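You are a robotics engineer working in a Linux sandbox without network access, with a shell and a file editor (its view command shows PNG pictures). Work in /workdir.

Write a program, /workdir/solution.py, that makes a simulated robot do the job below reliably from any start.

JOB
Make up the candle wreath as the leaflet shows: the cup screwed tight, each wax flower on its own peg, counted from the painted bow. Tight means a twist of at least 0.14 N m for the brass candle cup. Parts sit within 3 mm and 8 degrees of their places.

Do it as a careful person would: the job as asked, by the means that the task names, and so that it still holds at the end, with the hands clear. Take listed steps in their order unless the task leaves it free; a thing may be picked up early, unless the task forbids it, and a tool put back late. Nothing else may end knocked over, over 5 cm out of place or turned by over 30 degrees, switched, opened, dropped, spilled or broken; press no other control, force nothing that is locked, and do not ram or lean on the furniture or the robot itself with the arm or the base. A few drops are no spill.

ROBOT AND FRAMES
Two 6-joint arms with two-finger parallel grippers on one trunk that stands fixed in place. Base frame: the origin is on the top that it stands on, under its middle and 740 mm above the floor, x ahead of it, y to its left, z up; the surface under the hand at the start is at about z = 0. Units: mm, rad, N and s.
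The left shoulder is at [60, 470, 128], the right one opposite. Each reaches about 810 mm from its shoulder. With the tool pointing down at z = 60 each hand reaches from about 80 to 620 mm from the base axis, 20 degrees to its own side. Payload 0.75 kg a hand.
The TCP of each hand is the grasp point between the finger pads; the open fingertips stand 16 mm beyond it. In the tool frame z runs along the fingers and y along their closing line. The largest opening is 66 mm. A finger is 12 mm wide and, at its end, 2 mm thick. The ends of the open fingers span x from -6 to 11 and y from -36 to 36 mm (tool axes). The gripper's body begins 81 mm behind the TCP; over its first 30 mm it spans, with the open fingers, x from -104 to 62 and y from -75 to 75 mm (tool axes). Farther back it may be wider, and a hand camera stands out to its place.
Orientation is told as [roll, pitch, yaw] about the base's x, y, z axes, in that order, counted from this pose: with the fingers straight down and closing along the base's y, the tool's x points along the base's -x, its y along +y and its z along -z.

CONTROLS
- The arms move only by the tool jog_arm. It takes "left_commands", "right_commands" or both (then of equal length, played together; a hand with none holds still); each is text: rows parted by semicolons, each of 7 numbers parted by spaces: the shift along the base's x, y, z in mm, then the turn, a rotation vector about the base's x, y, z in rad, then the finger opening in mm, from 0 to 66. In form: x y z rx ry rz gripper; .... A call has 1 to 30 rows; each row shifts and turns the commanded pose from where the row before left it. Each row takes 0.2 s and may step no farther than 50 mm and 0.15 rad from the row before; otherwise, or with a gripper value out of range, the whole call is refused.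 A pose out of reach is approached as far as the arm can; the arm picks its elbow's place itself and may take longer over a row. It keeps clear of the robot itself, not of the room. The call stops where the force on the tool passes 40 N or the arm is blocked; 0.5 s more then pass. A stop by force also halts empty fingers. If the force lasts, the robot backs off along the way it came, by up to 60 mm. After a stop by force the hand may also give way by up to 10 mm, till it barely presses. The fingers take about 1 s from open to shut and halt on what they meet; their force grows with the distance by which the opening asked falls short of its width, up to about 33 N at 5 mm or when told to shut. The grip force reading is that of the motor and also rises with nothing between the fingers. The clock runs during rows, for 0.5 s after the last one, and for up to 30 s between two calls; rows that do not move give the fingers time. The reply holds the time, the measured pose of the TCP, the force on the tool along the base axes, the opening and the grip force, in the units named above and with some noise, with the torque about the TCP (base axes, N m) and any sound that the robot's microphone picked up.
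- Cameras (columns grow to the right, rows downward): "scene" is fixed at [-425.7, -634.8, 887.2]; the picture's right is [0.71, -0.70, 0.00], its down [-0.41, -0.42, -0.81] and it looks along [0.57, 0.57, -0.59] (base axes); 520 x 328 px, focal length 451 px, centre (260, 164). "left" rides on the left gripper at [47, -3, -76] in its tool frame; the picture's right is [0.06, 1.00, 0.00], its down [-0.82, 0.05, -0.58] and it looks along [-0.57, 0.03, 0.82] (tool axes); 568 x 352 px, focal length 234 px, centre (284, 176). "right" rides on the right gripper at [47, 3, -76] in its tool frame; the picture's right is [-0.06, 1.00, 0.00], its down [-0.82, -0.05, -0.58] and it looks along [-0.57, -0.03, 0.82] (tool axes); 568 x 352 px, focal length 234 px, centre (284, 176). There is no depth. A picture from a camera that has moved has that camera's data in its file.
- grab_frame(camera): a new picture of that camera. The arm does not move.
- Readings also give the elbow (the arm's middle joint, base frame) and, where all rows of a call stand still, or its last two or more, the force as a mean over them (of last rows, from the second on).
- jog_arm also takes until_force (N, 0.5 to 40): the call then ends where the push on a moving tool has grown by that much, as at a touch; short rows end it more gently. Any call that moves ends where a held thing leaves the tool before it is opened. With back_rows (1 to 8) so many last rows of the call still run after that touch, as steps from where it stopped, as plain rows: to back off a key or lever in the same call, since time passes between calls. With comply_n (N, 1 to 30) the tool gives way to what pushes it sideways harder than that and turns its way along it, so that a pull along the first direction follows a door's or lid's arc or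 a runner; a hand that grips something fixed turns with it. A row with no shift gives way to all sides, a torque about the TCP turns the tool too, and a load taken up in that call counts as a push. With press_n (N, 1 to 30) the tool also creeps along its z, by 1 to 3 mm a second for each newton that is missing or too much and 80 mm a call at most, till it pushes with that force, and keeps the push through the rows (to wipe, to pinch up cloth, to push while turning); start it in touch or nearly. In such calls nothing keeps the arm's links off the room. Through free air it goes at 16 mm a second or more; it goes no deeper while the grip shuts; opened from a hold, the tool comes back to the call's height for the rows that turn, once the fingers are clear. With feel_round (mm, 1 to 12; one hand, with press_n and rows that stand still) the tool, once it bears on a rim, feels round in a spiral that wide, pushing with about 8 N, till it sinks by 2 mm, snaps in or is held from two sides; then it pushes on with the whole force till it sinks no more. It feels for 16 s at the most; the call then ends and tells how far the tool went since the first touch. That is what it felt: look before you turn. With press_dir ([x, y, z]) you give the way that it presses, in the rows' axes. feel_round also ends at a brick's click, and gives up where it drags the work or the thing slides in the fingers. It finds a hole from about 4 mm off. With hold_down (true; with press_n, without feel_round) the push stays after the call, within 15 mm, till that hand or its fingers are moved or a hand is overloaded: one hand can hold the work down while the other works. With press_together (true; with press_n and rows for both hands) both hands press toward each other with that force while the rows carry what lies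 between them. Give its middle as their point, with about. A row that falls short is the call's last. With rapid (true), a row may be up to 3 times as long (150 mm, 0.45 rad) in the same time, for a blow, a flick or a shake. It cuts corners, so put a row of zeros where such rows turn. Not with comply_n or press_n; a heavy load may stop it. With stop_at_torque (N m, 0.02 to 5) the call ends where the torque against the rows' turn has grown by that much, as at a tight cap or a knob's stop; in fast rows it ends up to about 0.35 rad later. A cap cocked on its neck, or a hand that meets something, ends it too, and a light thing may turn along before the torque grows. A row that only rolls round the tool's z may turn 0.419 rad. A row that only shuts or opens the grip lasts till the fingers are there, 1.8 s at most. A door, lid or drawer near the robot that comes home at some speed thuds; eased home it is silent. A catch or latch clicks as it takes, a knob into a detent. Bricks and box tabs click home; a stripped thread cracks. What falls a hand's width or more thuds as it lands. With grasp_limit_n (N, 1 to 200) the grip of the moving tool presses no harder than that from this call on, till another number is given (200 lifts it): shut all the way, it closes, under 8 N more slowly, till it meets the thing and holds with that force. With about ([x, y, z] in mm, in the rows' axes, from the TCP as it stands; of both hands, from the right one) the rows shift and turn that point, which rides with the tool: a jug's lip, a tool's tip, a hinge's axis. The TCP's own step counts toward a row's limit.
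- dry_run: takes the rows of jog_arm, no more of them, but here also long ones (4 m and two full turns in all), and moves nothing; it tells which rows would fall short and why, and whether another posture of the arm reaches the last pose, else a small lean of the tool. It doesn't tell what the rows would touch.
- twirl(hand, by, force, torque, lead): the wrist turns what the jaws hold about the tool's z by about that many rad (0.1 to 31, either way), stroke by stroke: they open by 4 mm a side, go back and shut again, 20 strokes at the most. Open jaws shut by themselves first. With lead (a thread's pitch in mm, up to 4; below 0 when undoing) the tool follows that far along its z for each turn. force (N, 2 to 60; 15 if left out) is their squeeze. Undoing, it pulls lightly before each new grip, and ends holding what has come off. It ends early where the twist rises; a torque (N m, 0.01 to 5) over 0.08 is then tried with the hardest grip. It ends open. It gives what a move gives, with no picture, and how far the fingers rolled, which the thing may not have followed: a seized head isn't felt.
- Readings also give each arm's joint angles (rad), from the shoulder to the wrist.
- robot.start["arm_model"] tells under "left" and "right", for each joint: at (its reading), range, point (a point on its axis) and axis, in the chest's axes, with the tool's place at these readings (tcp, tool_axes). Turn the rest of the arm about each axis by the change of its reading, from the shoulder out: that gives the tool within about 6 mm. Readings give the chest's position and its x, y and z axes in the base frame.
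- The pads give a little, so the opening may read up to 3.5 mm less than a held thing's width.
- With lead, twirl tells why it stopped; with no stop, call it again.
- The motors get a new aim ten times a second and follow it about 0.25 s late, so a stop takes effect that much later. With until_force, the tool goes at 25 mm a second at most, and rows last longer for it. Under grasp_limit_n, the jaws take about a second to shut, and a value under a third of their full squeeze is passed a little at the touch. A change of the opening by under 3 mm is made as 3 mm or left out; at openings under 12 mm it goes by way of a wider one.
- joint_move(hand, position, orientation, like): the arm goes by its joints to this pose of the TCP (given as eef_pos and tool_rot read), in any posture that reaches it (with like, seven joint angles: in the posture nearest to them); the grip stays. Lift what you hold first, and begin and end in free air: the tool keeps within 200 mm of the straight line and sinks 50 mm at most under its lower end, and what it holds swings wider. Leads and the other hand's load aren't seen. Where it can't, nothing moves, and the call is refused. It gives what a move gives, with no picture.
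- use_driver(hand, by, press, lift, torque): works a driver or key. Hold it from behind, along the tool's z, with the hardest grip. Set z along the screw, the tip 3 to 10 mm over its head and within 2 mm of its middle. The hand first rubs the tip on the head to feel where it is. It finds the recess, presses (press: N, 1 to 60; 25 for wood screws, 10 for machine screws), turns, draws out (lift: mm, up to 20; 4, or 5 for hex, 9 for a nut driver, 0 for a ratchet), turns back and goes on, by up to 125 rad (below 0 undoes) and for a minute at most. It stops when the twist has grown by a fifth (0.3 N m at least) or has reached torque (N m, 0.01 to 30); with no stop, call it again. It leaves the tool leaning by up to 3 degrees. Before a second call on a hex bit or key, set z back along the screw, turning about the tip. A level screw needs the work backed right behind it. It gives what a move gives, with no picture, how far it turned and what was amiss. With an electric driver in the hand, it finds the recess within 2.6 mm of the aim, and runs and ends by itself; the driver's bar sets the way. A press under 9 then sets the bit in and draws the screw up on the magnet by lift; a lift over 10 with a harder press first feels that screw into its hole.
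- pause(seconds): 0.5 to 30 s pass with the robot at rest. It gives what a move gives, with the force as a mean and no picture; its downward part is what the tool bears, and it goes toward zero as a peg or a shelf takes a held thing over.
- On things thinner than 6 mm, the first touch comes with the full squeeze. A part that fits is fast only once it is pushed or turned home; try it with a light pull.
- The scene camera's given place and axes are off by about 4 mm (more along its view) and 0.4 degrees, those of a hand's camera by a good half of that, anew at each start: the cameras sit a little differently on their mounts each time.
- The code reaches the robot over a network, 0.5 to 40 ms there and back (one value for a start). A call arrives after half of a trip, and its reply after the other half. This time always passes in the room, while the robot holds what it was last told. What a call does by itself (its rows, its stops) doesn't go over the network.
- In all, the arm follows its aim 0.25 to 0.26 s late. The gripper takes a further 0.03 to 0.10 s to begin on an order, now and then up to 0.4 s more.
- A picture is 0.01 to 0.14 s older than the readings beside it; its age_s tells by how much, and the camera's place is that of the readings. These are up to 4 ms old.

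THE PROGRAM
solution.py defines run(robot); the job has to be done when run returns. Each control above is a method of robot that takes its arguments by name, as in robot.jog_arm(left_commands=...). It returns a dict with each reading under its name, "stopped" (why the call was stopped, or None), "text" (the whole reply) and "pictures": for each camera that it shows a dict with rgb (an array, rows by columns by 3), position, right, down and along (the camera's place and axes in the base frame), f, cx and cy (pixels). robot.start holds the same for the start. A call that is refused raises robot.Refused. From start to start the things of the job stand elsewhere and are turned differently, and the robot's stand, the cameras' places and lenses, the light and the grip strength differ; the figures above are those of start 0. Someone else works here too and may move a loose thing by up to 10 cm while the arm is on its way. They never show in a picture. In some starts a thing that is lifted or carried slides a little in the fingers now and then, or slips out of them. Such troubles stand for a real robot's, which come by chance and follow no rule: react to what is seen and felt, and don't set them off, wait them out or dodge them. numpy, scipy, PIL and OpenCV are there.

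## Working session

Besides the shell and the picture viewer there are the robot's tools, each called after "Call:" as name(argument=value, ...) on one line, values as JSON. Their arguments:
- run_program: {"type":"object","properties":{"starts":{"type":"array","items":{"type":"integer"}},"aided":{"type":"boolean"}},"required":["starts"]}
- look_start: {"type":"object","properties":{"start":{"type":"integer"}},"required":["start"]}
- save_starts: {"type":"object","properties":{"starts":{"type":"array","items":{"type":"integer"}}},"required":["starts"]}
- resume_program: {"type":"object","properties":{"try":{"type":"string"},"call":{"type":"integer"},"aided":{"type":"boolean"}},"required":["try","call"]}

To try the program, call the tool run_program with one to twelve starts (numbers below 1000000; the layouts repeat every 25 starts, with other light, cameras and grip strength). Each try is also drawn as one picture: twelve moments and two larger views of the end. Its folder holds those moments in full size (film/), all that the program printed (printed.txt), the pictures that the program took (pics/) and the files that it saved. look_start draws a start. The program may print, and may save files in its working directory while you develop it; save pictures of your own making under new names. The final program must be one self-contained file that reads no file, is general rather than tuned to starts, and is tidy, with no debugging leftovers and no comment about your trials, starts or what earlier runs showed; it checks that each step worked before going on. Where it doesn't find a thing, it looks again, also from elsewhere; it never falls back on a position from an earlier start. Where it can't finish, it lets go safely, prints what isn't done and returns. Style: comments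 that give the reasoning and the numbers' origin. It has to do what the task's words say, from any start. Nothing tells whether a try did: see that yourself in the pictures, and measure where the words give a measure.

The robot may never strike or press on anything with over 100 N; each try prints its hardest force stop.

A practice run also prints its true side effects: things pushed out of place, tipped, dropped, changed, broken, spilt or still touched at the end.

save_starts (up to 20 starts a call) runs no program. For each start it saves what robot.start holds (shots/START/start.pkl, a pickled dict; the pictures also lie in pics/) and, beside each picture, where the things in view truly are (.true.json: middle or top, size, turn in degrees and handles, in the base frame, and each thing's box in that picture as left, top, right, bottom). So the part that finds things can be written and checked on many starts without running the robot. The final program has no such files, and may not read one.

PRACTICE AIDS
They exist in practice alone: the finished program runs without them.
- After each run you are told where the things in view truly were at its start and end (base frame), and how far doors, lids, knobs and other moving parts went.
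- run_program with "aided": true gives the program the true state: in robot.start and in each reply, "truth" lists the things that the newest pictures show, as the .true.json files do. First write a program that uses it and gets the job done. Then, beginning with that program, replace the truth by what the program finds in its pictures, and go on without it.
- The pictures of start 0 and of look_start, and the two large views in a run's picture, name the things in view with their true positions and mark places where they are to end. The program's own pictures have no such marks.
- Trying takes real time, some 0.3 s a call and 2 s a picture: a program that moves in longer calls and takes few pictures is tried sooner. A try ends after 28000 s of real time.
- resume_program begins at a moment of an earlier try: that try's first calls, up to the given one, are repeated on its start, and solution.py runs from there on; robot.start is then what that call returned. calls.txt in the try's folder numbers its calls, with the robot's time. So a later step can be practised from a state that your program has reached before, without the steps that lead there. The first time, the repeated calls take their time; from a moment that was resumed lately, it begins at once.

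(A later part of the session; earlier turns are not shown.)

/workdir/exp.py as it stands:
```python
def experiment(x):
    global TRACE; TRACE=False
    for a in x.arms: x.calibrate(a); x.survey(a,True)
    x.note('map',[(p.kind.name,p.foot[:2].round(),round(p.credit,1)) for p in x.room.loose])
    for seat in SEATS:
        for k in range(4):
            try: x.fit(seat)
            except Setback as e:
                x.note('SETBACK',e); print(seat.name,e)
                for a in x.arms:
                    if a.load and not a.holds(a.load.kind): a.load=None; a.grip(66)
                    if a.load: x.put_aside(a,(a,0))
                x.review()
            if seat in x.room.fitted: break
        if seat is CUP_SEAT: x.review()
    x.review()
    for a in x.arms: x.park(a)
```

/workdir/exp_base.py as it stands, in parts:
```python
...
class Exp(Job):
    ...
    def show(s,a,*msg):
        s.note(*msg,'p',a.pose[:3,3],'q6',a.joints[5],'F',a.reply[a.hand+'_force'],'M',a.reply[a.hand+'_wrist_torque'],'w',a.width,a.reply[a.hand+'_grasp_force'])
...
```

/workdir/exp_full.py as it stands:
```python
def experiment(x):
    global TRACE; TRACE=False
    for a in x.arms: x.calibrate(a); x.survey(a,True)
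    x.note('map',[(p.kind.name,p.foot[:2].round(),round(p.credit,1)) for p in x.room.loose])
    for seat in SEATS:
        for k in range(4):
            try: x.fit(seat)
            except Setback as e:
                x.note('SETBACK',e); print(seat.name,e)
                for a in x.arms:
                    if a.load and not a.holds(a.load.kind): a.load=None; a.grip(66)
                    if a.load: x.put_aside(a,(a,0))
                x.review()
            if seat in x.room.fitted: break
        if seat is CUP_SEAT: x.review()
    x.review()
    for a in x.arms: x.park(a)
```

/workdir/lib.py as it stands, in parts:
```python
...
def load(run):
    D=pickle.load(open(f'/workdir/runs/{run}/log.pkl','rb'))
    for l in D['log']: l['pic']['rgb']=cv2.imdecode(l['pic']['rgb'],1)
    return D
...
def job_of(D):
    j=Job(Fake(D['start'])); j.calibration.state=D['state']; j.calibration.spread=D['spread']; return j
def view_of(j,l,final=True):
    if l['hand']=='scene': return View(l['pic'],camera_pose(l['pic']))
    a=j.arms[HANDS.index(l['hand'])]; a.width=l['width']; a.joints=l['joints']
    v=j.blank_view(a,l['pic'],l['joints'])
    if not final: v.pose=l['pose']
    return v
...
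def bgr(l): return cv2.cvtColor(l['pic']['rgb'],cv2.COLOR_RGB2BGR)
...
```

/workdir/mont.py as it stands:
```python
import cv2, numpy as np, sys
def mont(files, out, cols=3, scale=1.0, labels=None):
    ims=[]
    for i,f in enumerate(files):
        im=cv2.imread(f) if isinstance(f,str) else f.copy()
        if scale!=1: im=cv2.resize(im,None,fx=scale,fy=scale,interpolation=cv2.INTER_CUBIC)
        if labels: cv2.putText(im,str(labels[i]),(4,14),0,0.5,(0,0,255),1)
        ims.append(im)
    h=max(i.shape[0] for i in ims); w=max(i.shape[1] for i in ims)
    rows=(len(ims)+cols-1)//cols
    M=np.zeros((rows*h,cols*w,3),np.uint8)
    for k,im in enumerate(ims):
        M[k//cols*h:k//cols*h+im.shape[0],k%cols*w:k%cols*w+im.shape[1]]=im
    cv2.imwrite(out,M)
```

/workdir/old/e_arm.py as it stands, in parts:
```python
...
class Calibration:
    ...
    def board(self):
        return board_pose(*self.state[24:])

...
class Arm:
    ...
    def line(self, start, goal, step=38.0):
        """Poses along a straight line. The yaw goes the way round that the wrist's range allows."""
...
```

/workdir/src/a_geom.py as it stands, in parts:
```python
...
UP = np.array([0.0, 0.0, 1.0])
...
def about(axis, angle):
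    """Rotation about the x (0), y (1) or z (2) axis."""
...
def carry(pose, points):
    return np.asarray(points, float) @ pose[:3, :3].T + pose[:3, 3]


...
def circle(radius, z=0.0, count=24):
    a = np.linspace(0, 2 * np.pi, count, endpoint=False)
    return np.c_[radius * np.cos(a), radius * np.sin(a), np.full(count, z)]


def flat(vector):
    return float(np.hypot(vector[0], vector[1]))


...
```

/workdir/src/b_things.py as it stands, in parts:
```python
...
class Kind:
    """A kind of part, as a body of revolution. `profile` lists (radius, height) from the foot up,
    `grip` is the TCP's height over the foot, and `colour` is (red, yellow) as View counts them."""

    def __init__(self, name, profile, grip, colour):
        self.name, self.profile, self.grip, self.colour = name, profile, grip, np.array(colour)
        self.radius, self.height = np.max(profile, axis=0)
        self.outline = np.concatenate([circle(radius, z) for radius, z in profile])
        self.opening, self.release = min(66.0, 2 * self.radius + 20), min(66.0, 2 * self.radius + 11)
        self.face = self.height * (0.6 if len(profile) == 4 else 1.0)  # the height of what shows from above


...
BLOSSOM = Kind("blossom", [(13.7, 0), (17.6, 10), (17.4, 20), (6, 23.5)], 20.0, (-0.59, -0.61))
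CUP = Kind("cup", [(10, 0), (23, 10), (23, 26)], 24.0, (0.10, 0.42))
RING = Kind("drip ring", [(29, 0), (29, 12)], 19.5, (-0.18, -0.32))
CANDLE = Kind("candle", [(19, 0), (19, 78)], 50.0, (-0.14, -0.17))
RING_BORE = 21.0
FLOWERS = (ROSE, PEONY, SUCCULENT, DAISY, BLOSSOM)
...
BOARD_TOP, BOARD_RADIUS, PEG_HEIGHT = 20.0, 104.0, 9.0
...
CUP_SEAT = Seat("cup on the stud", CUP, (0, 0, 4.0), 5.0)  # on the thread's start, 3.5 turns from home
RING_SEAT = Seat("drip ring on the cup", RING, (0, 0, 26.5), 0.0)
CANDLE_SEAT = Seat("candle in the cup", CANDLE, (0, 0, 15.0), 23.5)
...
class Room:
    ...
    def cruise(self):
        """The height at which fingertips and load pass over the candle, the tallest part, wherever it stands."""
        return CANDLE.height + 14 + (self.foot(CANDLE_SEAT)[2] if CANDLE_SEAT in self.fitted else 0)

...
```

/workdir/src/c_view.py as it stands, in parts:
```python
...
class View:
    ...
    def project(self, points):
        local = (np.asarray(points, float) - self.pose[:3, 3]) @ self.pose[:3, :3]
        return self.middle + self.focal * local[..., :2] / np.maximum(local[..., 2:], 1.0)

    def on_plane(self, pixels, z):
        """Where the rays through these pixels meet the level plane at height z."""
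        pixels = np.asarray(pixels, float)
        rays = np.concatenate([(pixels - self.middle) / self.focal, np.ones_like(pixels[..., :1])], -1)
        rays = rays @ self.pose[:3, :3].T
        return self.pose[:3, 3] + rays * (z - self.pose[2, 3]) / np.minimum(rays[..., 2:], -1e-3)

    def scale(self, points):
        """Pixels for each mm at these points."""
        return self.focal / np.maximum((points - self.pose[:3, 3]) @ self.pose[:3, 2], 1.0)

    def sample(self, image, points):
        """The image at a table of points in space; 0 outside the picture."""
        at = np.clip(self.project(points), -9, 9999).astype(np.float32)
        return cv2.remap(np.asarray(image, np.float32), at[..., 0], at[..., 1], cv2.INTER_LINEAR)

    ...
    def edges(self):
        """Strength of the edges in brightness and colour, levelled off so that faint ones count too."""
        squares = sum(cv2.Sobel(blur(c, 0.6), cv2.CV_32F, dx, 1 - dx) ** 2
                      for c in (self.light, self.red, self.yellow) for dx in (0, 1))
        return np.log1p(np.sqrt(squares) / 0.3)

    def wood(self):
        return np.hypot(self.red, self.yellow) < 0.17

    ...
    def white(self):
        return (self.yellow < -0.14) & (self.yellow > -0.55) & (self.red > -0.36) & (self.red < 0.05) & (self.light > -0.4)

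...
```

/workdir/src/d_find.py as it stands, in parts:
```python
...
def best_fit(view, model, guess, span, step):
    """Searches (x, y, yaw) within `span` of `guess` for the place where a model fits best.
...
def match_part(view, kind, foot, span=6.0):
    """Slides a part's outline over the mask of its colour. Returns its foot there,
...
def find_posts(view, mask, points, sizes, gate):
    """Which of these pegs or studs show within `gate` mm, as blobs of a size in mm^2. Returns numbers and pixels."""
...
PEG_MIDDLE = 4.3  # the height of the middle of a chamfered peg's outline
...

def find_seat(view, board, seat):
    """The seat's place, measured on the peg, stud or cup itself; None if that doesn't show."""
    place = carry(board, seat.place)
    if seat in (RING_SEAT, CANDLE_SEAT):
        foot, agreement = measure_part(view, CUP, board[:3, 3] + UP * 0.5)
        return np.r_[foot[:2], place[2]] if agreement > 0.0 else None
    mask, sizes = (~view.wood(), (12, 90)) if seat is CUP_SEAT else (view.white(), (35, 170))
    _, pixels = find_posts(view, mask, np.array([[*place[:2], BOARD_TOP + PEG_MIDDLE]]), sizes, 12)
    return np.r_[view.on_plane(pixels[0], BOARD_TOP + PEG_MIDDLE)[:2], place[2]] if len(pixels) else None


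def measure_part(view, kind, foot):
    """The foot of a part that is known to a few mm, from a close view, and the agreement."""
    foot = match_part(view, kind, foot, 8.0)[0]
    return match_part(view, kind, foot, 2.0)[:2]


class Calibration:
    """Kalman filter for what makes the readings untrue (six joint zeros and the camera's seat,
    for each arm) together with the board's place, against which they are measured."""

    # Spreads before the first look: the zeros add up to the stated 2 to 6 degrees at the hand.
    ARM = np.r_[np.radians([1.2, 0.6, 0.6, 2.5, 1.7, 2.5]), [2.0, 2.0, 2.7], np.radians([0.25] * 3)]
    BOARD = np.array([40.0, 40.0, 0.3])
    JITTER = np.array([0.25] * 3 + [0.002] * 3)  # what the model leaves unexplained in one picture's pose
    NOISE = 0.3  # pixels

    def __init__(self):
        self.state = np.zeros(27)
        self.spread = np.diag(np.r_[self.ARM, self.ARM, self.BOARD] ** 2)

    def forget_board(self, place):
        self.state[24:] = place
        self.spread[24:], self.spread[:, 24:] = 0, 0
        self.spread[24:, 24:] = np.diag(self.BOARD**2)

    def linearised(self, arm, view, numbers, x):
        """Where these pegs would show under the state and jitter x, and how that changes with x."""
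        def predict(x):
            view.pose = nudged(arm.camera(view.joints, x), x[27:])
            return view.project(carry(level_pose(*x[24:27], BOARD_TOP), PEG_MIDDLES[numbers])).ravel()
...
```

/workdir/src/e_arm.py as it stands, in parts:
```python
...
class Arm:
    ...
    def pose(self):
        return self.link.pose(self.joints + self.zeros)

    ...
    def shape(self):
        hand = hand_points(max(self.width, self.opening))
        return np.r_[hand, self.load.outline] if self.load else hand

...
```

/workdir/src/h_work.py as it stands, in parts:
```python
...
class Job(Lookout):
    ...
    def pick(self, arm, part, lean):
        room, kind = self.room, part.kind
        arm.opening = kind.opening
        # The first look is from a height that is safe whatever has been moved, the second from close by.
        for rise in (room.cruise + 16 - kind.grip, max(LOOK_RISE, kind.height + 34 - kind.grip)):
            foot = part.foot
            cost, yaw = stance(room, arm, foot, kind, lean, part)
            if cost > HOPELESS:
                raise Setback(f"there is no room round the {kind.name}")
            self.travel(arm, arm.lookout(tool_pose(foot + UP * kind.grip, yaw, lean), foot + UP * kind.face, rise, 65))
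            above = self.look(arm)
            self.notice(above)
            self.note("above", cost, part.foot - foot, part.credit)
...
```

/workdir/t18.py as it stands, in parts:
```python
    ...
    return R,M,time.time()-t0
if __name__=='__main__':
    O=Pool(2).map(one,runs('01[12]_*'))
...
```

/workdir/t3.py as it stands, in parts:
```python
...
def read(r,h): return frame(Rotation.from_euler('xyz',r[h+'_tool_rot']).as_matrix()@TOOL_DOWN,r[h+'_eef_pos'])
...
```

View /workdir/v/a.png

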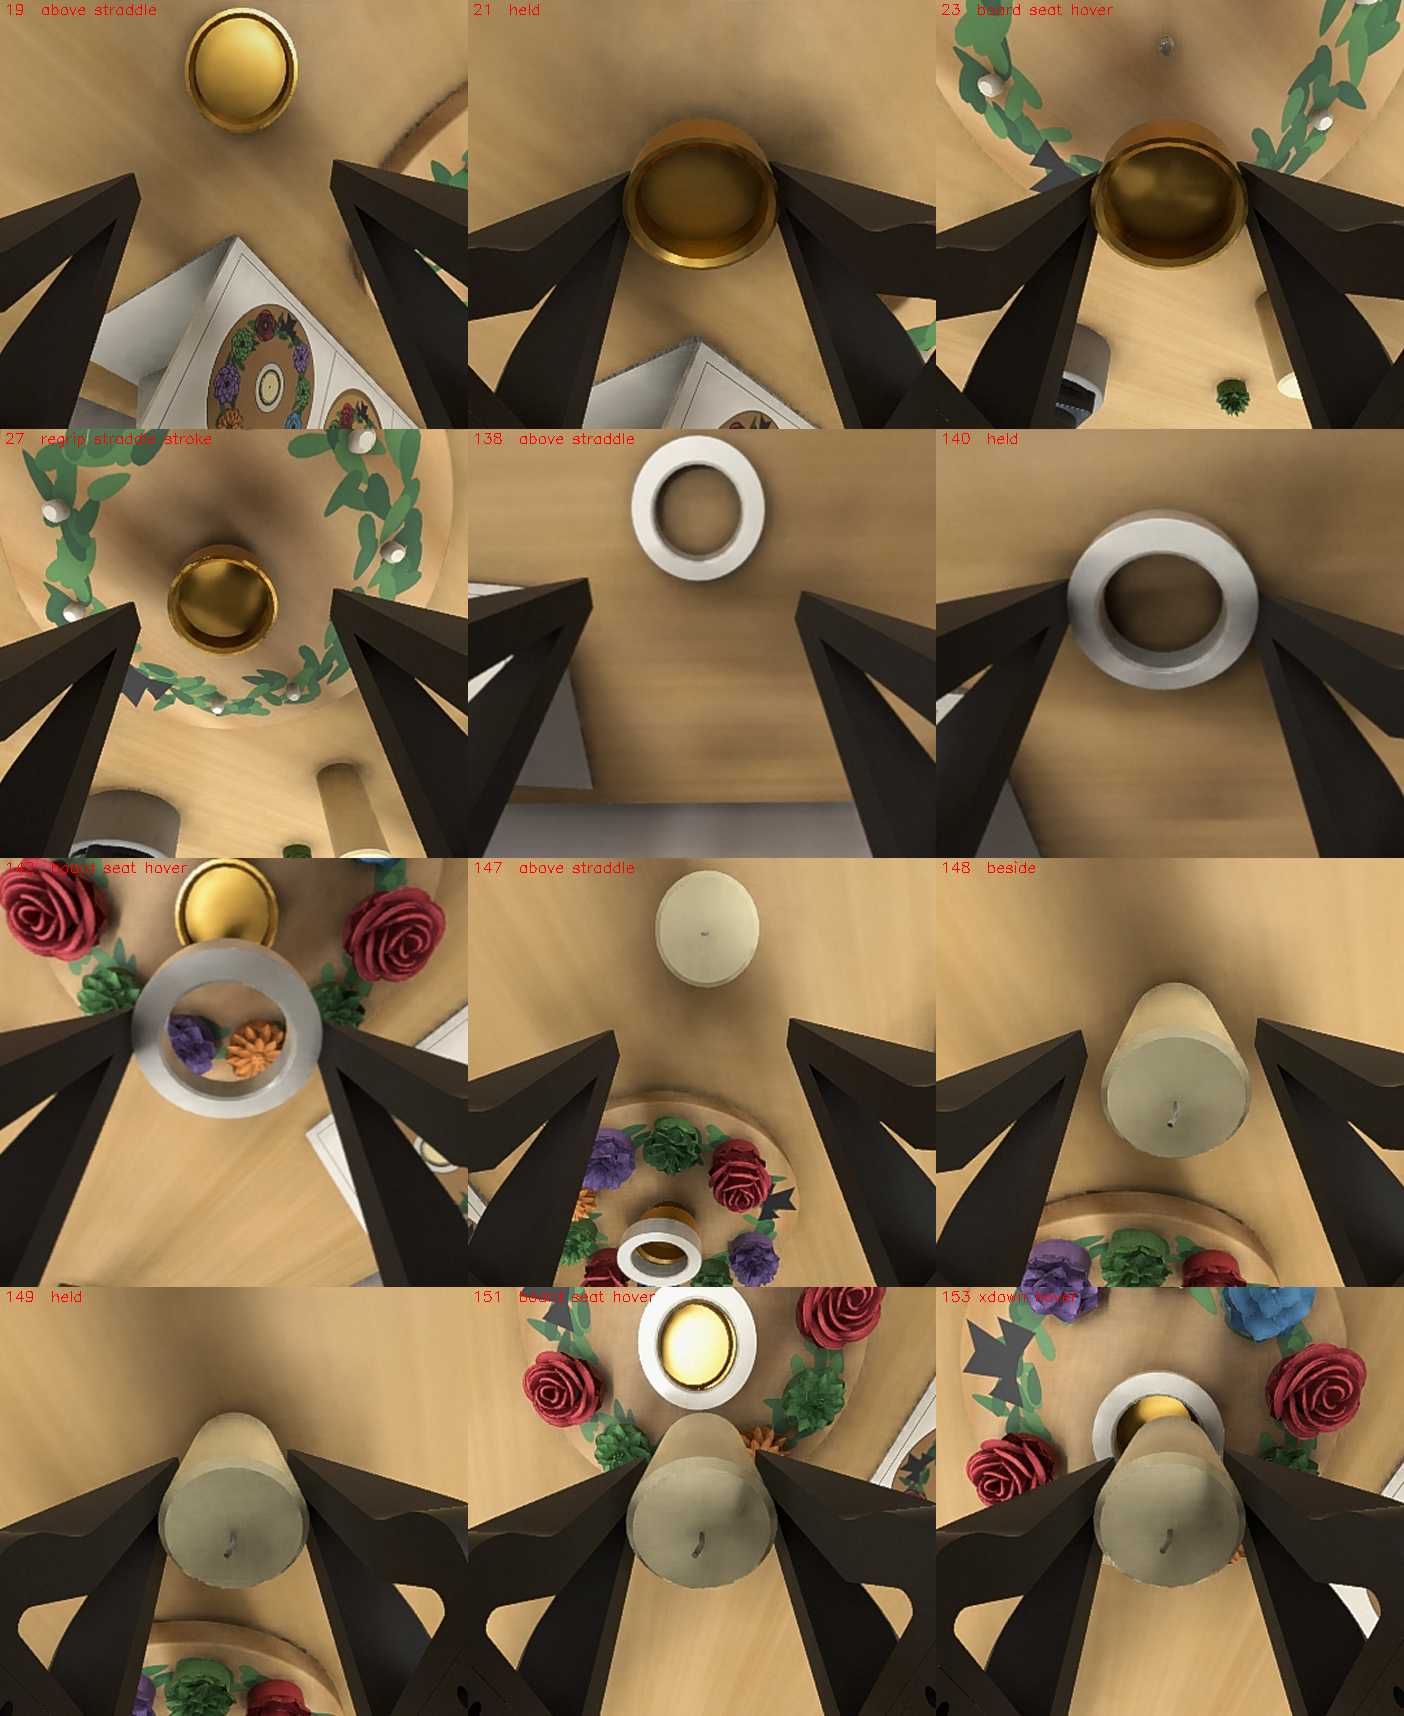

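```bash
cd /workdir && cat > t25.py <<'EOF'
from lib import *
from scipy.signal import find_peaks
D=load('022_start1'); L=D['log']; j=job_of(D)
def prof(i,kind,z0,r0,zs):
    l=L[i]; v=view_of(j,l,False)
    foot=[np.array(q[1]) for q in l['loose'] if q[0]==kind.name][0]
    foot=measure_part(v,kind,foot)[0]
    pts=circle(r0,z0,120); keep=v.sample(v.free,(pts+foot)[None])[0]>.99
    place,sc=best_fit(v,[(pts[keep],v.edges)],(*foot[:2],0),(3,3,0),(.5,1))
    print(i,kind.name,'region',foot[:2],'edge-region',place[:2]-foot[:2],round(sc,2))
    c=np.r_[place[:2],0]; rs=np.arange(12,32,.05)
    tow=(v.pose[:3,3]-c)[:2]; a0=np.arctan2(tow[1],tow[0])
    for name,angs in (('side',np.r_[np.linspace(1.3,1.85,15),-np.linspace(1.3,1.85,15)]),('near',np.linspace(-.4,.4,15)),('far',np.pi+np.linspace(-.4,.4,15))):
        if name!='side': rs=np.arange(5,60,.05)
        P=np.array([[(r*np.cos(a0+a),r*np.sin(a0+a),z0) for a in angs] for r in rs])+c
        e=v.sample(v.edges,P).mean(1); pk,_=find_peaks(e,prominence=.12)
        print('   ',name,[(round(rs[k],2),round(float(e[k]),1)) for k in pk],'cam',round(flat(tow),1),round(v.pose[2,3]-z0,1))
for i in (19,20): prof(i,CUP,25.5,23,0)
for i in (138,139): prof(i,RING,11.5,29,0)
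for i in (147,148): prof(i,CANDLE,76,19,0)
EOF
python3 t25.py | sed 's/np.float64//g'
```

```text
19 cup region [ 351.35 -132.64] edge-region [-1.81 -0.81] 1.41
    side [((17.8), 2.4), ((21.0), 2.3), ((22.65), 1.4)] cam 22.0 134.4
    near [((20.0), 2.9), ((21.2), 3.0), ((22.85), 1.9)] cam 22.0 134.4
    far [((15.75), 1.6), ((18.4), 1.7), ((22.1), 1.4), ((25.75), 0.6)] cam 22.0 134.4
20 cup region [ 349.88 -132.2 ] edge-region [-0.44 -1.69] 1.24
    side [((18.45), 1.6), ((20.6), 1.0), ((22.45), 1.3), ((28.0), 0.8)] cam 48.8 73.5
    near [((20.15), 1.4), ((21.25), 1.5), ((22.55), 1.6), ((26.6), 1.2)] cam 48.8 73.5
    far [((9.2), 1.2), ((17.25), 2.7), ((21.1), 2.3), ((22.4), 2.0)] cam 48.8 73.5
138 drip ring region [428.82 433.38] edge-region [-0.06 -0.12] 2.13
    side [((15.35), 1.0), ((18.95), 2.0), ((29.0), 2.1)] cam 26.2 143.8
    near [((8.1), 0.4), ((17.9), 1.5), ((19.5), 2.5), ((28.9), 2.1)] cam 26.2 143.8
    far [((13.55), 0.9), ((16.45), 1.7), ((19.1), 1.8), ((28.75), 2.3)] cam 26.2 143.8
139 drip ring region [428.3  432.65] edge-region [0.25 0.  ] 1.69
    side [((15.5), 1.4), ((19.1), 1.5), ((28.55), 2.0), ((31.0), 1.0)] cam 45.1 82.0
    near [((9.65), 0.5), ((20.0), 2.1), ((28.75), 1.7), ((30.55), 1.2)] cam 45.1 82.0
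    far [((11.75), 1.8), ((18.05), 1.8), ((20.85), 0.8), ((28.05), 1.9), ((40.55), 0.5)] cam 45.1 82.0
147 candle region [ 171.87 -125.26] edge-region [-0.88 -0.94] 0.75
    side [((18.25), 1.0)] cam 2.1 116.0
    near [((17.4), 1.0), ((19.1), 1.6)] cam 2.1 116.0
    far [((16.3), 1.4)] cam 2.1 116.0
148 candle region [ 168.71 -129.29] edge-region [-1.69 -1.81] 0.71
    side [((13.2), 0.5), ((19.7), 1.3)] cam 31.9 58.4
    near [((12.35), 0.5), ((23.6), 1.0)] cam 31.9 58.4
    far [((16.45), 0.7), ((30.85), 0.9), ((38.15), 0.7), ((46.55), 0.9), ((53.65), 1.3)] cam 31.9 58.4
```

```bash
cd /workdir && cat > t26.py <<'EOF'
from lib import *
D=load('022_start1'); L=D['log']; j=job_of(D)
I=[]
for i,kind,z in ((19,CUP,26),(20,CUP,26),(27,CUP,49),(139,RING,12),(147,CANDLE,78),(148,CANDLE,78)):
    l=L[i]; v=view_of(j,l,False)
    foot=[np.array(q[1]) for q in l['loose'] if q[0]==kind.name][0] if i!=27 else l['board'][:3,3]+[-2,1,3]
    foot=measure_part(v,kind,foot)[0]
    g=np.arange(-32,32,.16); X,Y=np.meshgrid(g,g); tow=v.pose[:3,3]-foot; R=about(2,np.arctan2(tow[1],tow[0]))
    P=np.stack([-Y,-X,0*X+z],-1)@R.T+foot*[1,1,0]
    im=np.stack([v.sample(bgr(l)[...,c],P) for c in range(3)],-1).astype(np.uint8).copy()
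    for r in (10,20,30): 
        for s in (-1,1): cv2.line(im,(int(200+s*r/.16),196),(int(200+s*r/.16),204),(0,0,255)); cv2.line(im,(196,int(200+s*r/.16)),(204,int(200+s*r/.16)),(0,0,255))
    I.append(im)
mont(I,'v/a.png',3,1)
EOF
python3 t26.py
```

```text
(no output)
```

View /workdir/v/a.png

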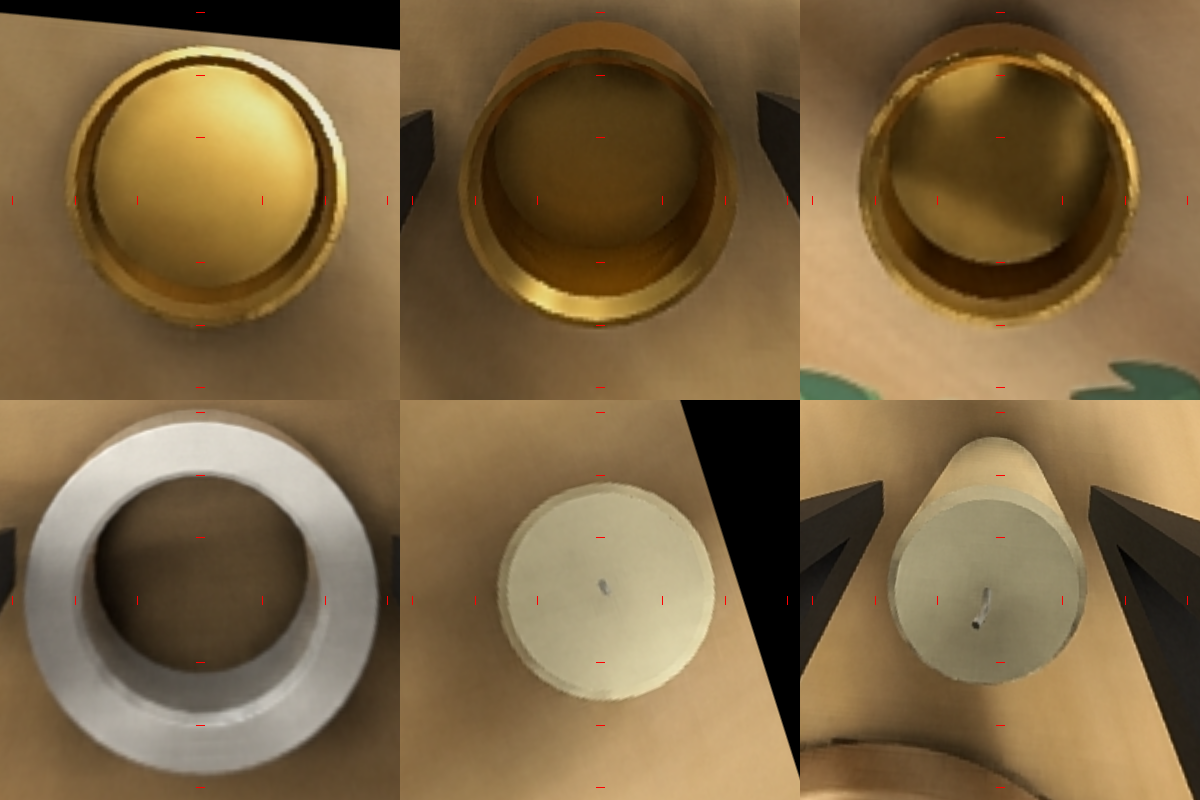

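```bash
cd /workdir && python3 - <<'EOF'
p='src/b_things.py'; s=open(p).read()
s=s.replace('''    `grip` is the TCP's height over the foot, and `colour` is (red, yellow) as View counts them."""

    def __init__(self, name, profile, grip, colour):
        self.name, self.profile, self.grip, self.colour = name, profile, grip, np.array(colour)''','''    `grip` is the TCP's height over the foot, and `colour` is (red, yellow) as View counts them.
    Turned parts have `rims`: the circles (radius, height) that show as edges from above."""

    def __init__(self, name, profile, grip, colour, rims=()):
        self.name, self.rims, self.grip, self.colour = name, rims, grip, np.array(colour)''')
s=s.replace("self.height * (0.6 if len(profile) == 4 else 1.0)","self.height * (1.0 if rims else 0.6)")
s=s.replace("(0.10, 0.42))","(0.10, 0.42), [(22.7, 25), (19.5, 23), (19.3, 13)])")
s=s.replace("(-0.18, -0.32))","(-0.18, -0.32), [(28.8, 11), (19.6, 10.5), (19.4, 0)])")
s=s.replace('[(19, 0), (19, 78)], 50.0, (-0.14, -0.17))','[(19, 0), (19, 68)], 50.0, (-0.14, -0.17), [(19, 66), (17.3, 68.5)])')
s=s.replace("RING_BORE = 21.0","RING_BORE, WICK = 19.5, 10.0")
s=s.replace("CANDLE.height + 14 +","CANDLE.height + WICK + 14 +")
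open(p,'w').write(s)
p='src/d_find.py'; s=open(p).read()
a=s.index('def find_seat('); b=s.index('class Calibration')
s=s[:a]+'''def find_seat(view, board, seat):
    """The seat's place, measured on its peg or stud, on the cup or on the ring; None if that doesn't show."""
    place = carry(board, seat.place)
    if seat in (RING_SEAT, CANDLE_SEAT):
        kind, under = (CUP, board[:3, 3]) if seat is RING_SEAT else (RING, carry(board, RING_SEAT.place))
        foot, strength = fit_rims(view, kind, under, 7.0)
        return np.r_[foot[:2], place[2]] if strength > 0.0 else None
    mask, sizes = (~view.wood(), (12, 90)) if seat is CUP_SEAT else (view.white(), (35, 170))
    _, pixels = find_posts(view, mask, np.array([[*place[:2], BOARD_TOP + PEG_MIDDLE]]), sizes, 12)
    return np.r_[view.on_plane(pixels[0], BOARD_TOP + PEG_MIDDLE)[:2], place[2]] if len(pixels) else None


def rim_points(view, kind, foot):
    """The points of a part's rims that the camera can see, from the part's foot."""
    eye, points = view.pose[:3, 3] - foot, []
    bore = min(radius for radius, _ in kind.rims)
    for radius, z in kind.rims:
        rim = circle(radius, z, 72)
        mouth = rim + (eye - rim) * (kind.height - 3 - z) / (eye[2] - z)  # where its rays leave a bore
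        points.append(rim[(z > kind.height - 4) | (np.hypot(mouth[:, 0], mouth[:, 1]) < bore)])
    points = np.concatenate(points)
    return points[view.sample(cv2.erode(view.free, np.ones((5, 5)), borderValue=0), (points + foot)[None])[0] > 0.99]


def fit_rims(view, kind, foot, span):
    """Slides a part's rims over the picture's edges. Returns its foot there and their mean strength."""
    for reach in (span, 0.7):
        points = rim_points(view, kind, foot)
        if len(points) < 40:
            return foot, 0.0
        place, strength = best_fit(view, [(points + UP * foot[2], view.edges * view.free)], (*foot[:2], 0), (reach, reach, 0), (0.5, 1))
        foot = np.r_[place[:2], foot[2]]
    return foot, strength


def measure_part(view, kind, foot):
    """The foot of a part that is known to a few mm, from a close view, and the agreement."""
    foot = match_part(view, kind, foot, 8.0)[0]
    foot, agreement, _ = match_part(view, kind, foot, 2.0)
    return fit_rims(view, kind, foot, 4.5)[0] if kind.rims else foot, agreement


'''+s[b:]
open(p,'w').write(s)
p='src/h_work.py'; s=open(p).read()
s=s.replace("kind.height + 34 - kind.grip","kind.height + 44 - kind.grip if kind is CANDLE else 0")
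open(p,'w').write(s)
EOF
sed -e 's/for seat in SEATS:/for seat in (CUP_SEAT,RING_SEAT,CANDLE_SEAT):/; s/range(4)/range(3)/' exp_full.py > exp.py; sh mk.sh; cat > t27.py <<'EOF'
from lib import *
D=load('022_start1'); L=D['log']; j=job_of(D)
I=[]
def draw(l,v,kind,foot,s):
    im=cv2.resize(bgr(l),None,fx=3,fy=3,interpolation=cv2.INTER_CUBIC); c=v.project(foot+UP*kind.face)
    for p in v.project(rim_points(v,kind,foot)+foot)[::2]: cv2.circle(im,tuple(np.round((p+.5)*3-.5).astype(int)),1,(0,0,255),-1)
    w=int(v.scale(foot+UP*kind.face)*kind.radius*3*1.3); im=cv2.getRectSubPix(im,(2*w,2*w),tuple(c*3)); im=cv2.resize(im,(330,330),interpolation=cv2.INTER_AREA)
    cv2.putText(im,s,(3,15),0,.5,(255,0,0),1); return im
if __name__=='__main__':
  for i,kind in ((19,CUP),(20,CUP),(21,CUP),(27,CUP),(138,RING),(139,RING),(140,RING),(142,CUP),(147,CANDLE),(148,CANDLE),(149,CANDLE),(151,RING)):
    l=L[i]; v=view_of(j,l,False)
    if i in (142,151):
        v.free[v.shape(carry(l['tool'],l['load']['outline']),7)]=0
        foot,s=fit_rims(v,kind,l['board'][:3,3]+UP*(26.5 if kind is RING else 0),7)
    else:
        foot=[np.array(q[1]) for q in l['loose'] if q[0]==kind.name][0] if i!=27 else l['board'][:3,3]+[-2,1,3]
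        foot=measure_part(v,kind,foot)[0]; s=fit_rims(v,kind,foot,1)[1]
    I.append(draw(l,v,kind,foot,f'{i} {foot[:2]} {s:.2f}'))
  mont(I,'v/a.png',4,1)
EOF
python3 t27.py
```

```text
(no output)
```

View /workdir/v/a.png

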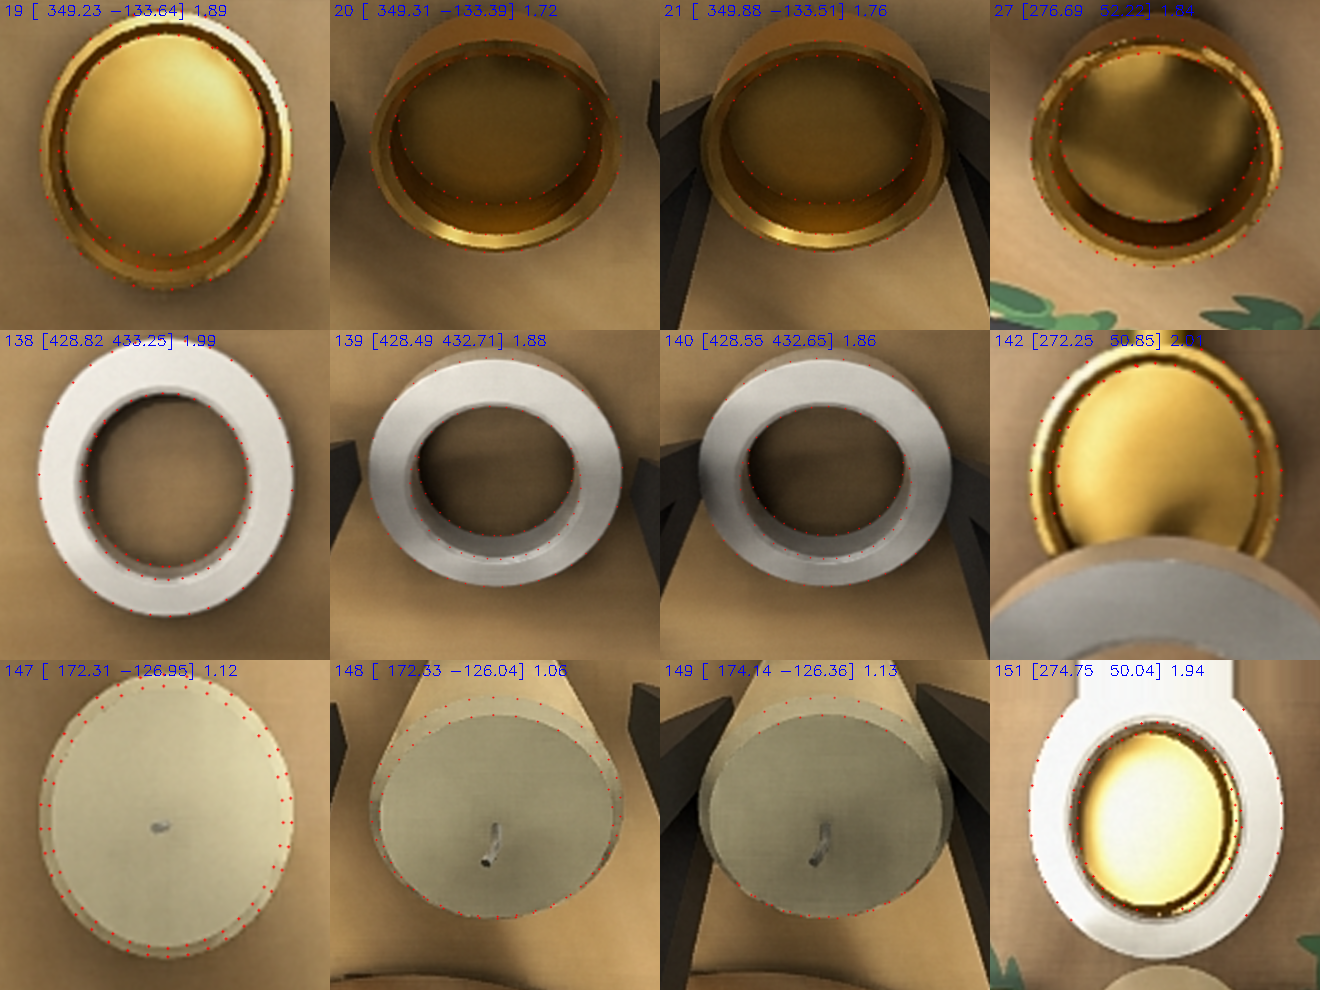

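Call:
run_program(starts=[2,3,5,6], aided=true)

```text
start 2: the program ran to its end; ended at 654 s after 480 calls; force stops 0; side effects: none; picture: runs/023_start2/film.png
truly, at the start (base frame, mm): wreath board middle [298.0, 253.0, 15.0], turned -2.0 degrees; wreath rose middle [449.0, 496.0, 20.0], turned -128.0 degrees; wreath succulent middle [508.0, -5.0, 15.0], turned 29.0 degrees; wreath peony middle [363.0, -139.0, 16.0], turned -25.0 degrees; wreath daisy middle [470.0, 425.0, 10.0], turned -6.0 degrees; wreath succulent middle [154.0, 625.0, 15.0], turned -98.0 degrees; wreath rose middle [295.0, 2.0, 20.0], turned 37.0 degrees; wreath blossom middle [306.0, 654.0, 12.0], turned 172.0 degrees; wreath succulent middle [470.0, 126.0, 15.0], turned -167.0 degrees; wreath peony middle [243.0, 486.0, 16.0], turned 163.0 degrees; pillar candle middle [234.0, -73.0, 39.0], turned 45.0 degrees; china drip ring middle [380.0, 595.0, 6.0], turned 74.0 degrees; brass candle cup middle [195.0, 27.0, 13.0], turned -27.0 degrees; tall upright middle [465.0, -393.0, 107.0], turned -90.0 degrees; short upright middle [415.0, -393.0, 65.0], turned -90.0 degrees; tall upright middle [465.0, -337.0, 107.0], turned -90.0 degrees
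truly, at the end (base frame, mm): wreath board middle [298.0, 254.0, 15.0], turned -2.0 degrees; wreath rose middle [449.0, 496.0, 20.0], turned -128.0 degrees; wreath succulent middle [508.0, -5.0, 15.0], turned 29.0 degrees; wreath peony middle [363.0, -139.0, 16.0], turned -25.0 degrees; wreath daisy middle [470.0, 425.0, 10.0], turned -6.0 degrees; wreath succulent middle [154.0, 625.0, 15.0], turned -98.0 degrees; wreath rose middle [295.0, 2.0, 20.0], turned 37.0 degrees; wreath blossom middle [306.0, 654.0, 12.0], turned 172.0 degrees; wreath succulent middle [470.0, 126.0, 15.0], turned -167.0 degrees; wreath peony middle [243.0, 486.0, 16.0], turned 163.0 degrees; pillar candle middle [135.0, 76.0, 39.0], turned -175.0 degrees; china drip ring middle [297.0, 254.0, 52.0], turned 11.0 degrees; brass candle cup middle [298.0, 254.0, 33.0], turned 152.0 degrees; tall upright middle [465.0, -393.0, 107.0], turned -90.0 degrees; short upright middle [415.0, -393.0, 65.0], turned -90.0 degrees; header sign middle [290.0, -350.0, 31.0], turned -90.0 degrees
cup on the stud no cup was in sight
candle in the cup the candle isn't where it was
candle in the cup the candle didn't go down onto its seat
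Traceback (most recent call last):
  File "solution.py", line 1322, in experiment
    try: x.fit(seat)
         ~~~~~^^^^^^
  File "solution.py", line 1236, in fit
    self.place(arm, seat)
    ~~~~~~~~~~^^^^^^^^^^^
  File "solution.py", line 1161, in place
    raise Setback(f"the {kind.name} didn't go down onto its seat")
<run_path>.Setback: the candle didn't go down onto its seat

During handling of the above exception, another exception occurred:

Traceback (most recent call last):
  File "solution.py", line 1305, in run
    try: experiment(x)
         ~~~~~~~~~~^^^
  File "solution.py", line 1328, in experiment
    x.review()
    ~~~~~~~~^^
  File "solution.py", line 1040, in review
    raise Setback("the board isn't to be found")
<run_path>.Setback: the board isn't to be found

start 3: the program ran to its end; ended at 680 s after 508 calls; force stops 0; side effects: none; picture: runs/023_start3/film.png
truly, at the start (base frame, mm): wreath board middle [406.0, 179.0, 15.0], turned -82.0 degrees; wreath rose middle [463.0, 348.0, 20.0], turned 32.0 degrees; wreath succulent middle [365.0, -196.0, 15.0], turned 57.0 degrees; wreath peony middle [251.0, -120.0, 16.0], turned 38.0 degrees; wreath daisy middle [221.0, 383.0, 10.0], turned -179.0 degrees; wreath succulent middle [362.0, 355.0, 15.0], turned -26.0 degrees; wreath rose middle [414.0, -18.0, 20.0], turned -142.0 degrees; wreath blossom middle [361.0, 516.0, 12.0], turned -54.0 degrees; wreath succulent middle [259.0, -27.0, 15.0], turned -24.0 degrees; wreath peony middle [205.0, 183.0, 16.0], turned 153.0 degrees; pillar candle middle [243.0, -234.0, 39.0], turned 179.0 degrees; china drip ring middle [566.0, 411.0, 6.0], turned -155.0 degrees; brass candle cup middle [124.0, 70.0, 13.0],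 turned 24.0 degrees; candle wreath leaflet middle [661.0, 103.0, 133.0], turned -92.0 degrees; tall upright middle [465.0, -437.0, 107.0], turned -90.0 degrees; short upright middle [415.0, -437.0, 65.0], turned -90.0 degrees
truly, at the end (base frame, mm): wreath board middle [406.0, 179.0, 15.0], turned -82.0 degrees; wreath rose middle [463.0, 348.0, 20.0], turned 32.0 degrees; wreath succulent middle [365.0, -196.0, 15.0], turned 57.0 degrees; wreath peony middle [251.0, -120.0, 16.0], turned 38.0 degrees; wreath daisy middle [221.0, 383.0, 10.0], turned -179.0 degrees; wreath succulent middle [362.0, 355.0, 15.0], turned -26.0 degrees; wreath rose middle [414.0, -18.0, 20.0], turned -142.0 degrees; wreath blossom middle [361.0, 516.0, 12.0], turned -54.0 degrees; wreath succulent middle [259.0, -27.0, 15.0], turned -24.0 degrees; wreath peony middle [205.0, 183.0, 16.0], turned 153.0 degrees; pillar candle middle [115.0, 75.0, 39.0], turned 172.0 degrees; china drip ring middle [407.0, 179.0, 52.0], turned 173.0 degrees; brass candle cup middle [406.0, 179.0, 33.0], turned -142.0 degrees; tall upright middle [465.0, -437.0, 107.0], turned -90.0 degrees; header sign middle [290.0, -450.0, 31.0], turned -90.0 degrees; short upright middle [415.0, -437.0, 65.0], turned -90.0 degrees
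cup on the stud no cup was in sight
candle in the cup the candle didn't go down onto its seat
Traceback (most recent call last):
  File "solution.py", line 1322, in experiment
    try: x.fit(seat)
         ~~~~~^^^^^^
  File "solution.py", line 1236, in fit
    self.place(arm, seat)
    ~~~~~~~~~~^^^^^^^^^^^
  File "solution.py", line 1161, in place
    raise Setback(f"the {kind.name} didn't go down onto its seat")
<run_path>.Setback: the candle didn't go down onto its seat

During handling of the above exception, another exception occurred:

Traceback (most recent call last):
  File "solution.py", line 1305, in run
    try: experiment(x)
         ~~~~~~~~~~^^^
  File "solution.py", line 1328, in experiment
    x.review()
    ~~~~~~~~^^
  File "solution.py", line 1040, in review
    raise Setback("the board isn't to be found")
<run_path>.Setback: the board isn't to be found

start 5: the program ran to its end; ended at 447 s after 318 calls; force stops 0; side effects: none; picture: runs/023_start5/film.png
truly, at the start (base frame, mm): wreath board middle [333.0, 35.0, 15.0], turned -93.0 degrees; wreath rose middle [329.0, 224.0, 20.0], turned -42.0 degrees; wreath succulent middle [484.0, -8.0, 15.0], turned -100.0 degrees; wreath peony middle [417.0, -238.0, 16.0], turned 5.0 degrees; wreath daisy middle [566.0, 352.0, 10.0], turned -66.0 degrees; wreath succulent middle [156.0, 301.0, 15.0], turned 11.0 degrees; wreath rose middle [66.0, -75.0, 20.0], turned 163.0 degrees; wreath blossom middle [485.0, 126.0, 12.0], turned -50.0 degrees; wreath succulent middle [353.0, -158.0, 15.0], turned 15.0 degrees; wreath peony middle [253.0, 201.0, 16.0], turned -169.0 degrees; pillar candle middle [444.0, -167.0, 39.0], turned 9.0 degrees; china drip ring middle [302.0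, 346.0, 6.0], turned 81.0 degrees; brass candle cup middle [456.0, -334.0, 13.0], turned -51.0 degrees; candle wreath leaflet middle [647.0, 61.0, 133.0], turned -90.0 degrees; tall upright middle [465.0, -537.0, 107.0], turned -90.0 degrees; short upright middle [415.0, -537.0, 65.0], turned -90.0 degrees
truly, at the end (base frame, mm): wreath board middle [334.0, 37.0, 15.0], turned -92.0 degrees; wreath rose middle [329.0, 224.0, 20.0], turned -42.0 degrees; wreath succulent middle [484.0, -8.0, 15.0], turned -100.0 degrees; wreath peony middle [417.0, -238.0, 16.0], turned 5.0 degrees; wreath daisy middle [566.0, 352.0, 10.0], turned -66.0 degrees; wreath succulent middle [156.0, 301.0, 15.0], turned 11.0 degrees; wreath rose middle [66.0, -75.0, 20.0], turned 163.0 degrees; wreath blossom middle [485.0, 126.0, 12.0], turned -50.0 degrees; wreath succulent middle [353.0, -158.0, 15.0], turned 15.0 degrees; wreath peony middle [253.0, 201.0, 16.0], turned -169.0 degrees; pillar candle middle [334.0, 37.0, 73.0], turned 33.0 degrees; china drip ring middle [335.0, 37.0, 52.0], turned -22.0 degrees; brass candle cup middle [334.0, 37.0, 33.0], turned -171.0 degrees; tall upright middle [465.0, -537.0, 107.0], turned -90.0 degrees; header sign middle [290.0, -550.0, 31.0], turned -90.0 degrees; tall upright middle [465.0, -593.0, 107.0], turned -90.0 degrees
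candle in the cup no hand can take the candle to its seat

start 6: the program ran to its end; ended at 279 s after 218 calls; force stops 0; side effects: none; picture: runs/023_start6/film.png
truly, at the start (base frame, mm): wreath board middle [277.0, -28.0, 15.0], turned 79.0 degrees; wreath rose middle [40.0, 136.0, 20.0], turned -56.0 degrees; wreath succulent middle [286.0, -397.0, 15.0], turned -113.0 degrees; wreath peony middle [41.0, -255.0, 16.0], turned 158.0 degrees; wreath daisy middle [226.0, 310.0, 10.0], turned -94.0 degrees; wreath succulent middle [135.0, 280.0, 15.0], turned -66.0 degrees; wreath rose middle [444.0, -70.0, 20.0], turned -71.0 degrees; wreath blossom middle [214.0, 206.0, 12.0], turned 116.0 degrees; wreath succulent middle [439.0, -207.0, 15.0], turned -112.0 degrees; wreath peony middle [435.0, 344.0, 16.0], turned -122.0 degrees; pillar candle middle [336.0, -255.0, 39.0], turned -165.0 degrees; china drip ring middle [344.0, 212.0, 6.0], turned 85.0 degrees; brass candle cup middle [127.0, -224.0, 13.0], turned -170.0 degrees; candle wreath leaflet middle [590.0, -33.0, 133.0], turned -91.0 degrees; tall upright middle [415.0, -587.0, 107.0], turned -90.0 degrees; short upright middle [365.0, -587.0, 65.0], turned -90.0 degrees
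truly, at the end (base frame, mm): wreath board middle [277.0, -28.0, 15.0], turned 79.0 degrees; wreath rose middle [40.0, 136.0, 20.0], turned -56.0 degrees; wreath succulent middle [286.0, -397.0, 15.0], turned -113.0 degrees; wreath peony middle [41.0, -255.0, 16.0], turned 158.0 degrees; wreath daisy middle [226.0, 310.0, 10.0], turned -94.0 degrees; wreath succulent middle [135.0, 280.0, 15.0], turned -66.0 degrees; wreath rose middle [444.0, -70.0, 20.0], turned -71.0 degrees; wreath blossom middle [214.0, 206.0, 12.0], turned 116.0 degrees; wreath succulent middle [439.0, -207.0, 15.0], turned -112.0 degrees; wreath peony middle [435.0, 344.0, 16.0], turned -122.0 degrees; pillar candle middle [272.0, 20.0, 49.0], turned 153.0 degrees; china drip ring middle [271.0, -17.0, 26.0], turned 170.0 degrees; brass candle cup middle [433.0, -295.0, 13.0], turned 136.0 degrees; candle wreath leaflet middle [590.0, -33.0, 133.0], turned -91.0 degrees
cup on the stud the cup isn't where it was
cup on the stud the cup isn't where it was
cup on the stud the board isn't where it was
Traceback (most recent call last):
  File "solution.py", line 1305, in run
    try: experiment(x)
         ~~~~~~~~~~^^^
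  File "solution.py", line 1331, in experiment
    x.review()
    ~~~~~~~~^^
  File "solution.py", line 1040, in review
    raise Setback("the board isn't to be found")
<run_path>.Setback: the board isn't to be found
```

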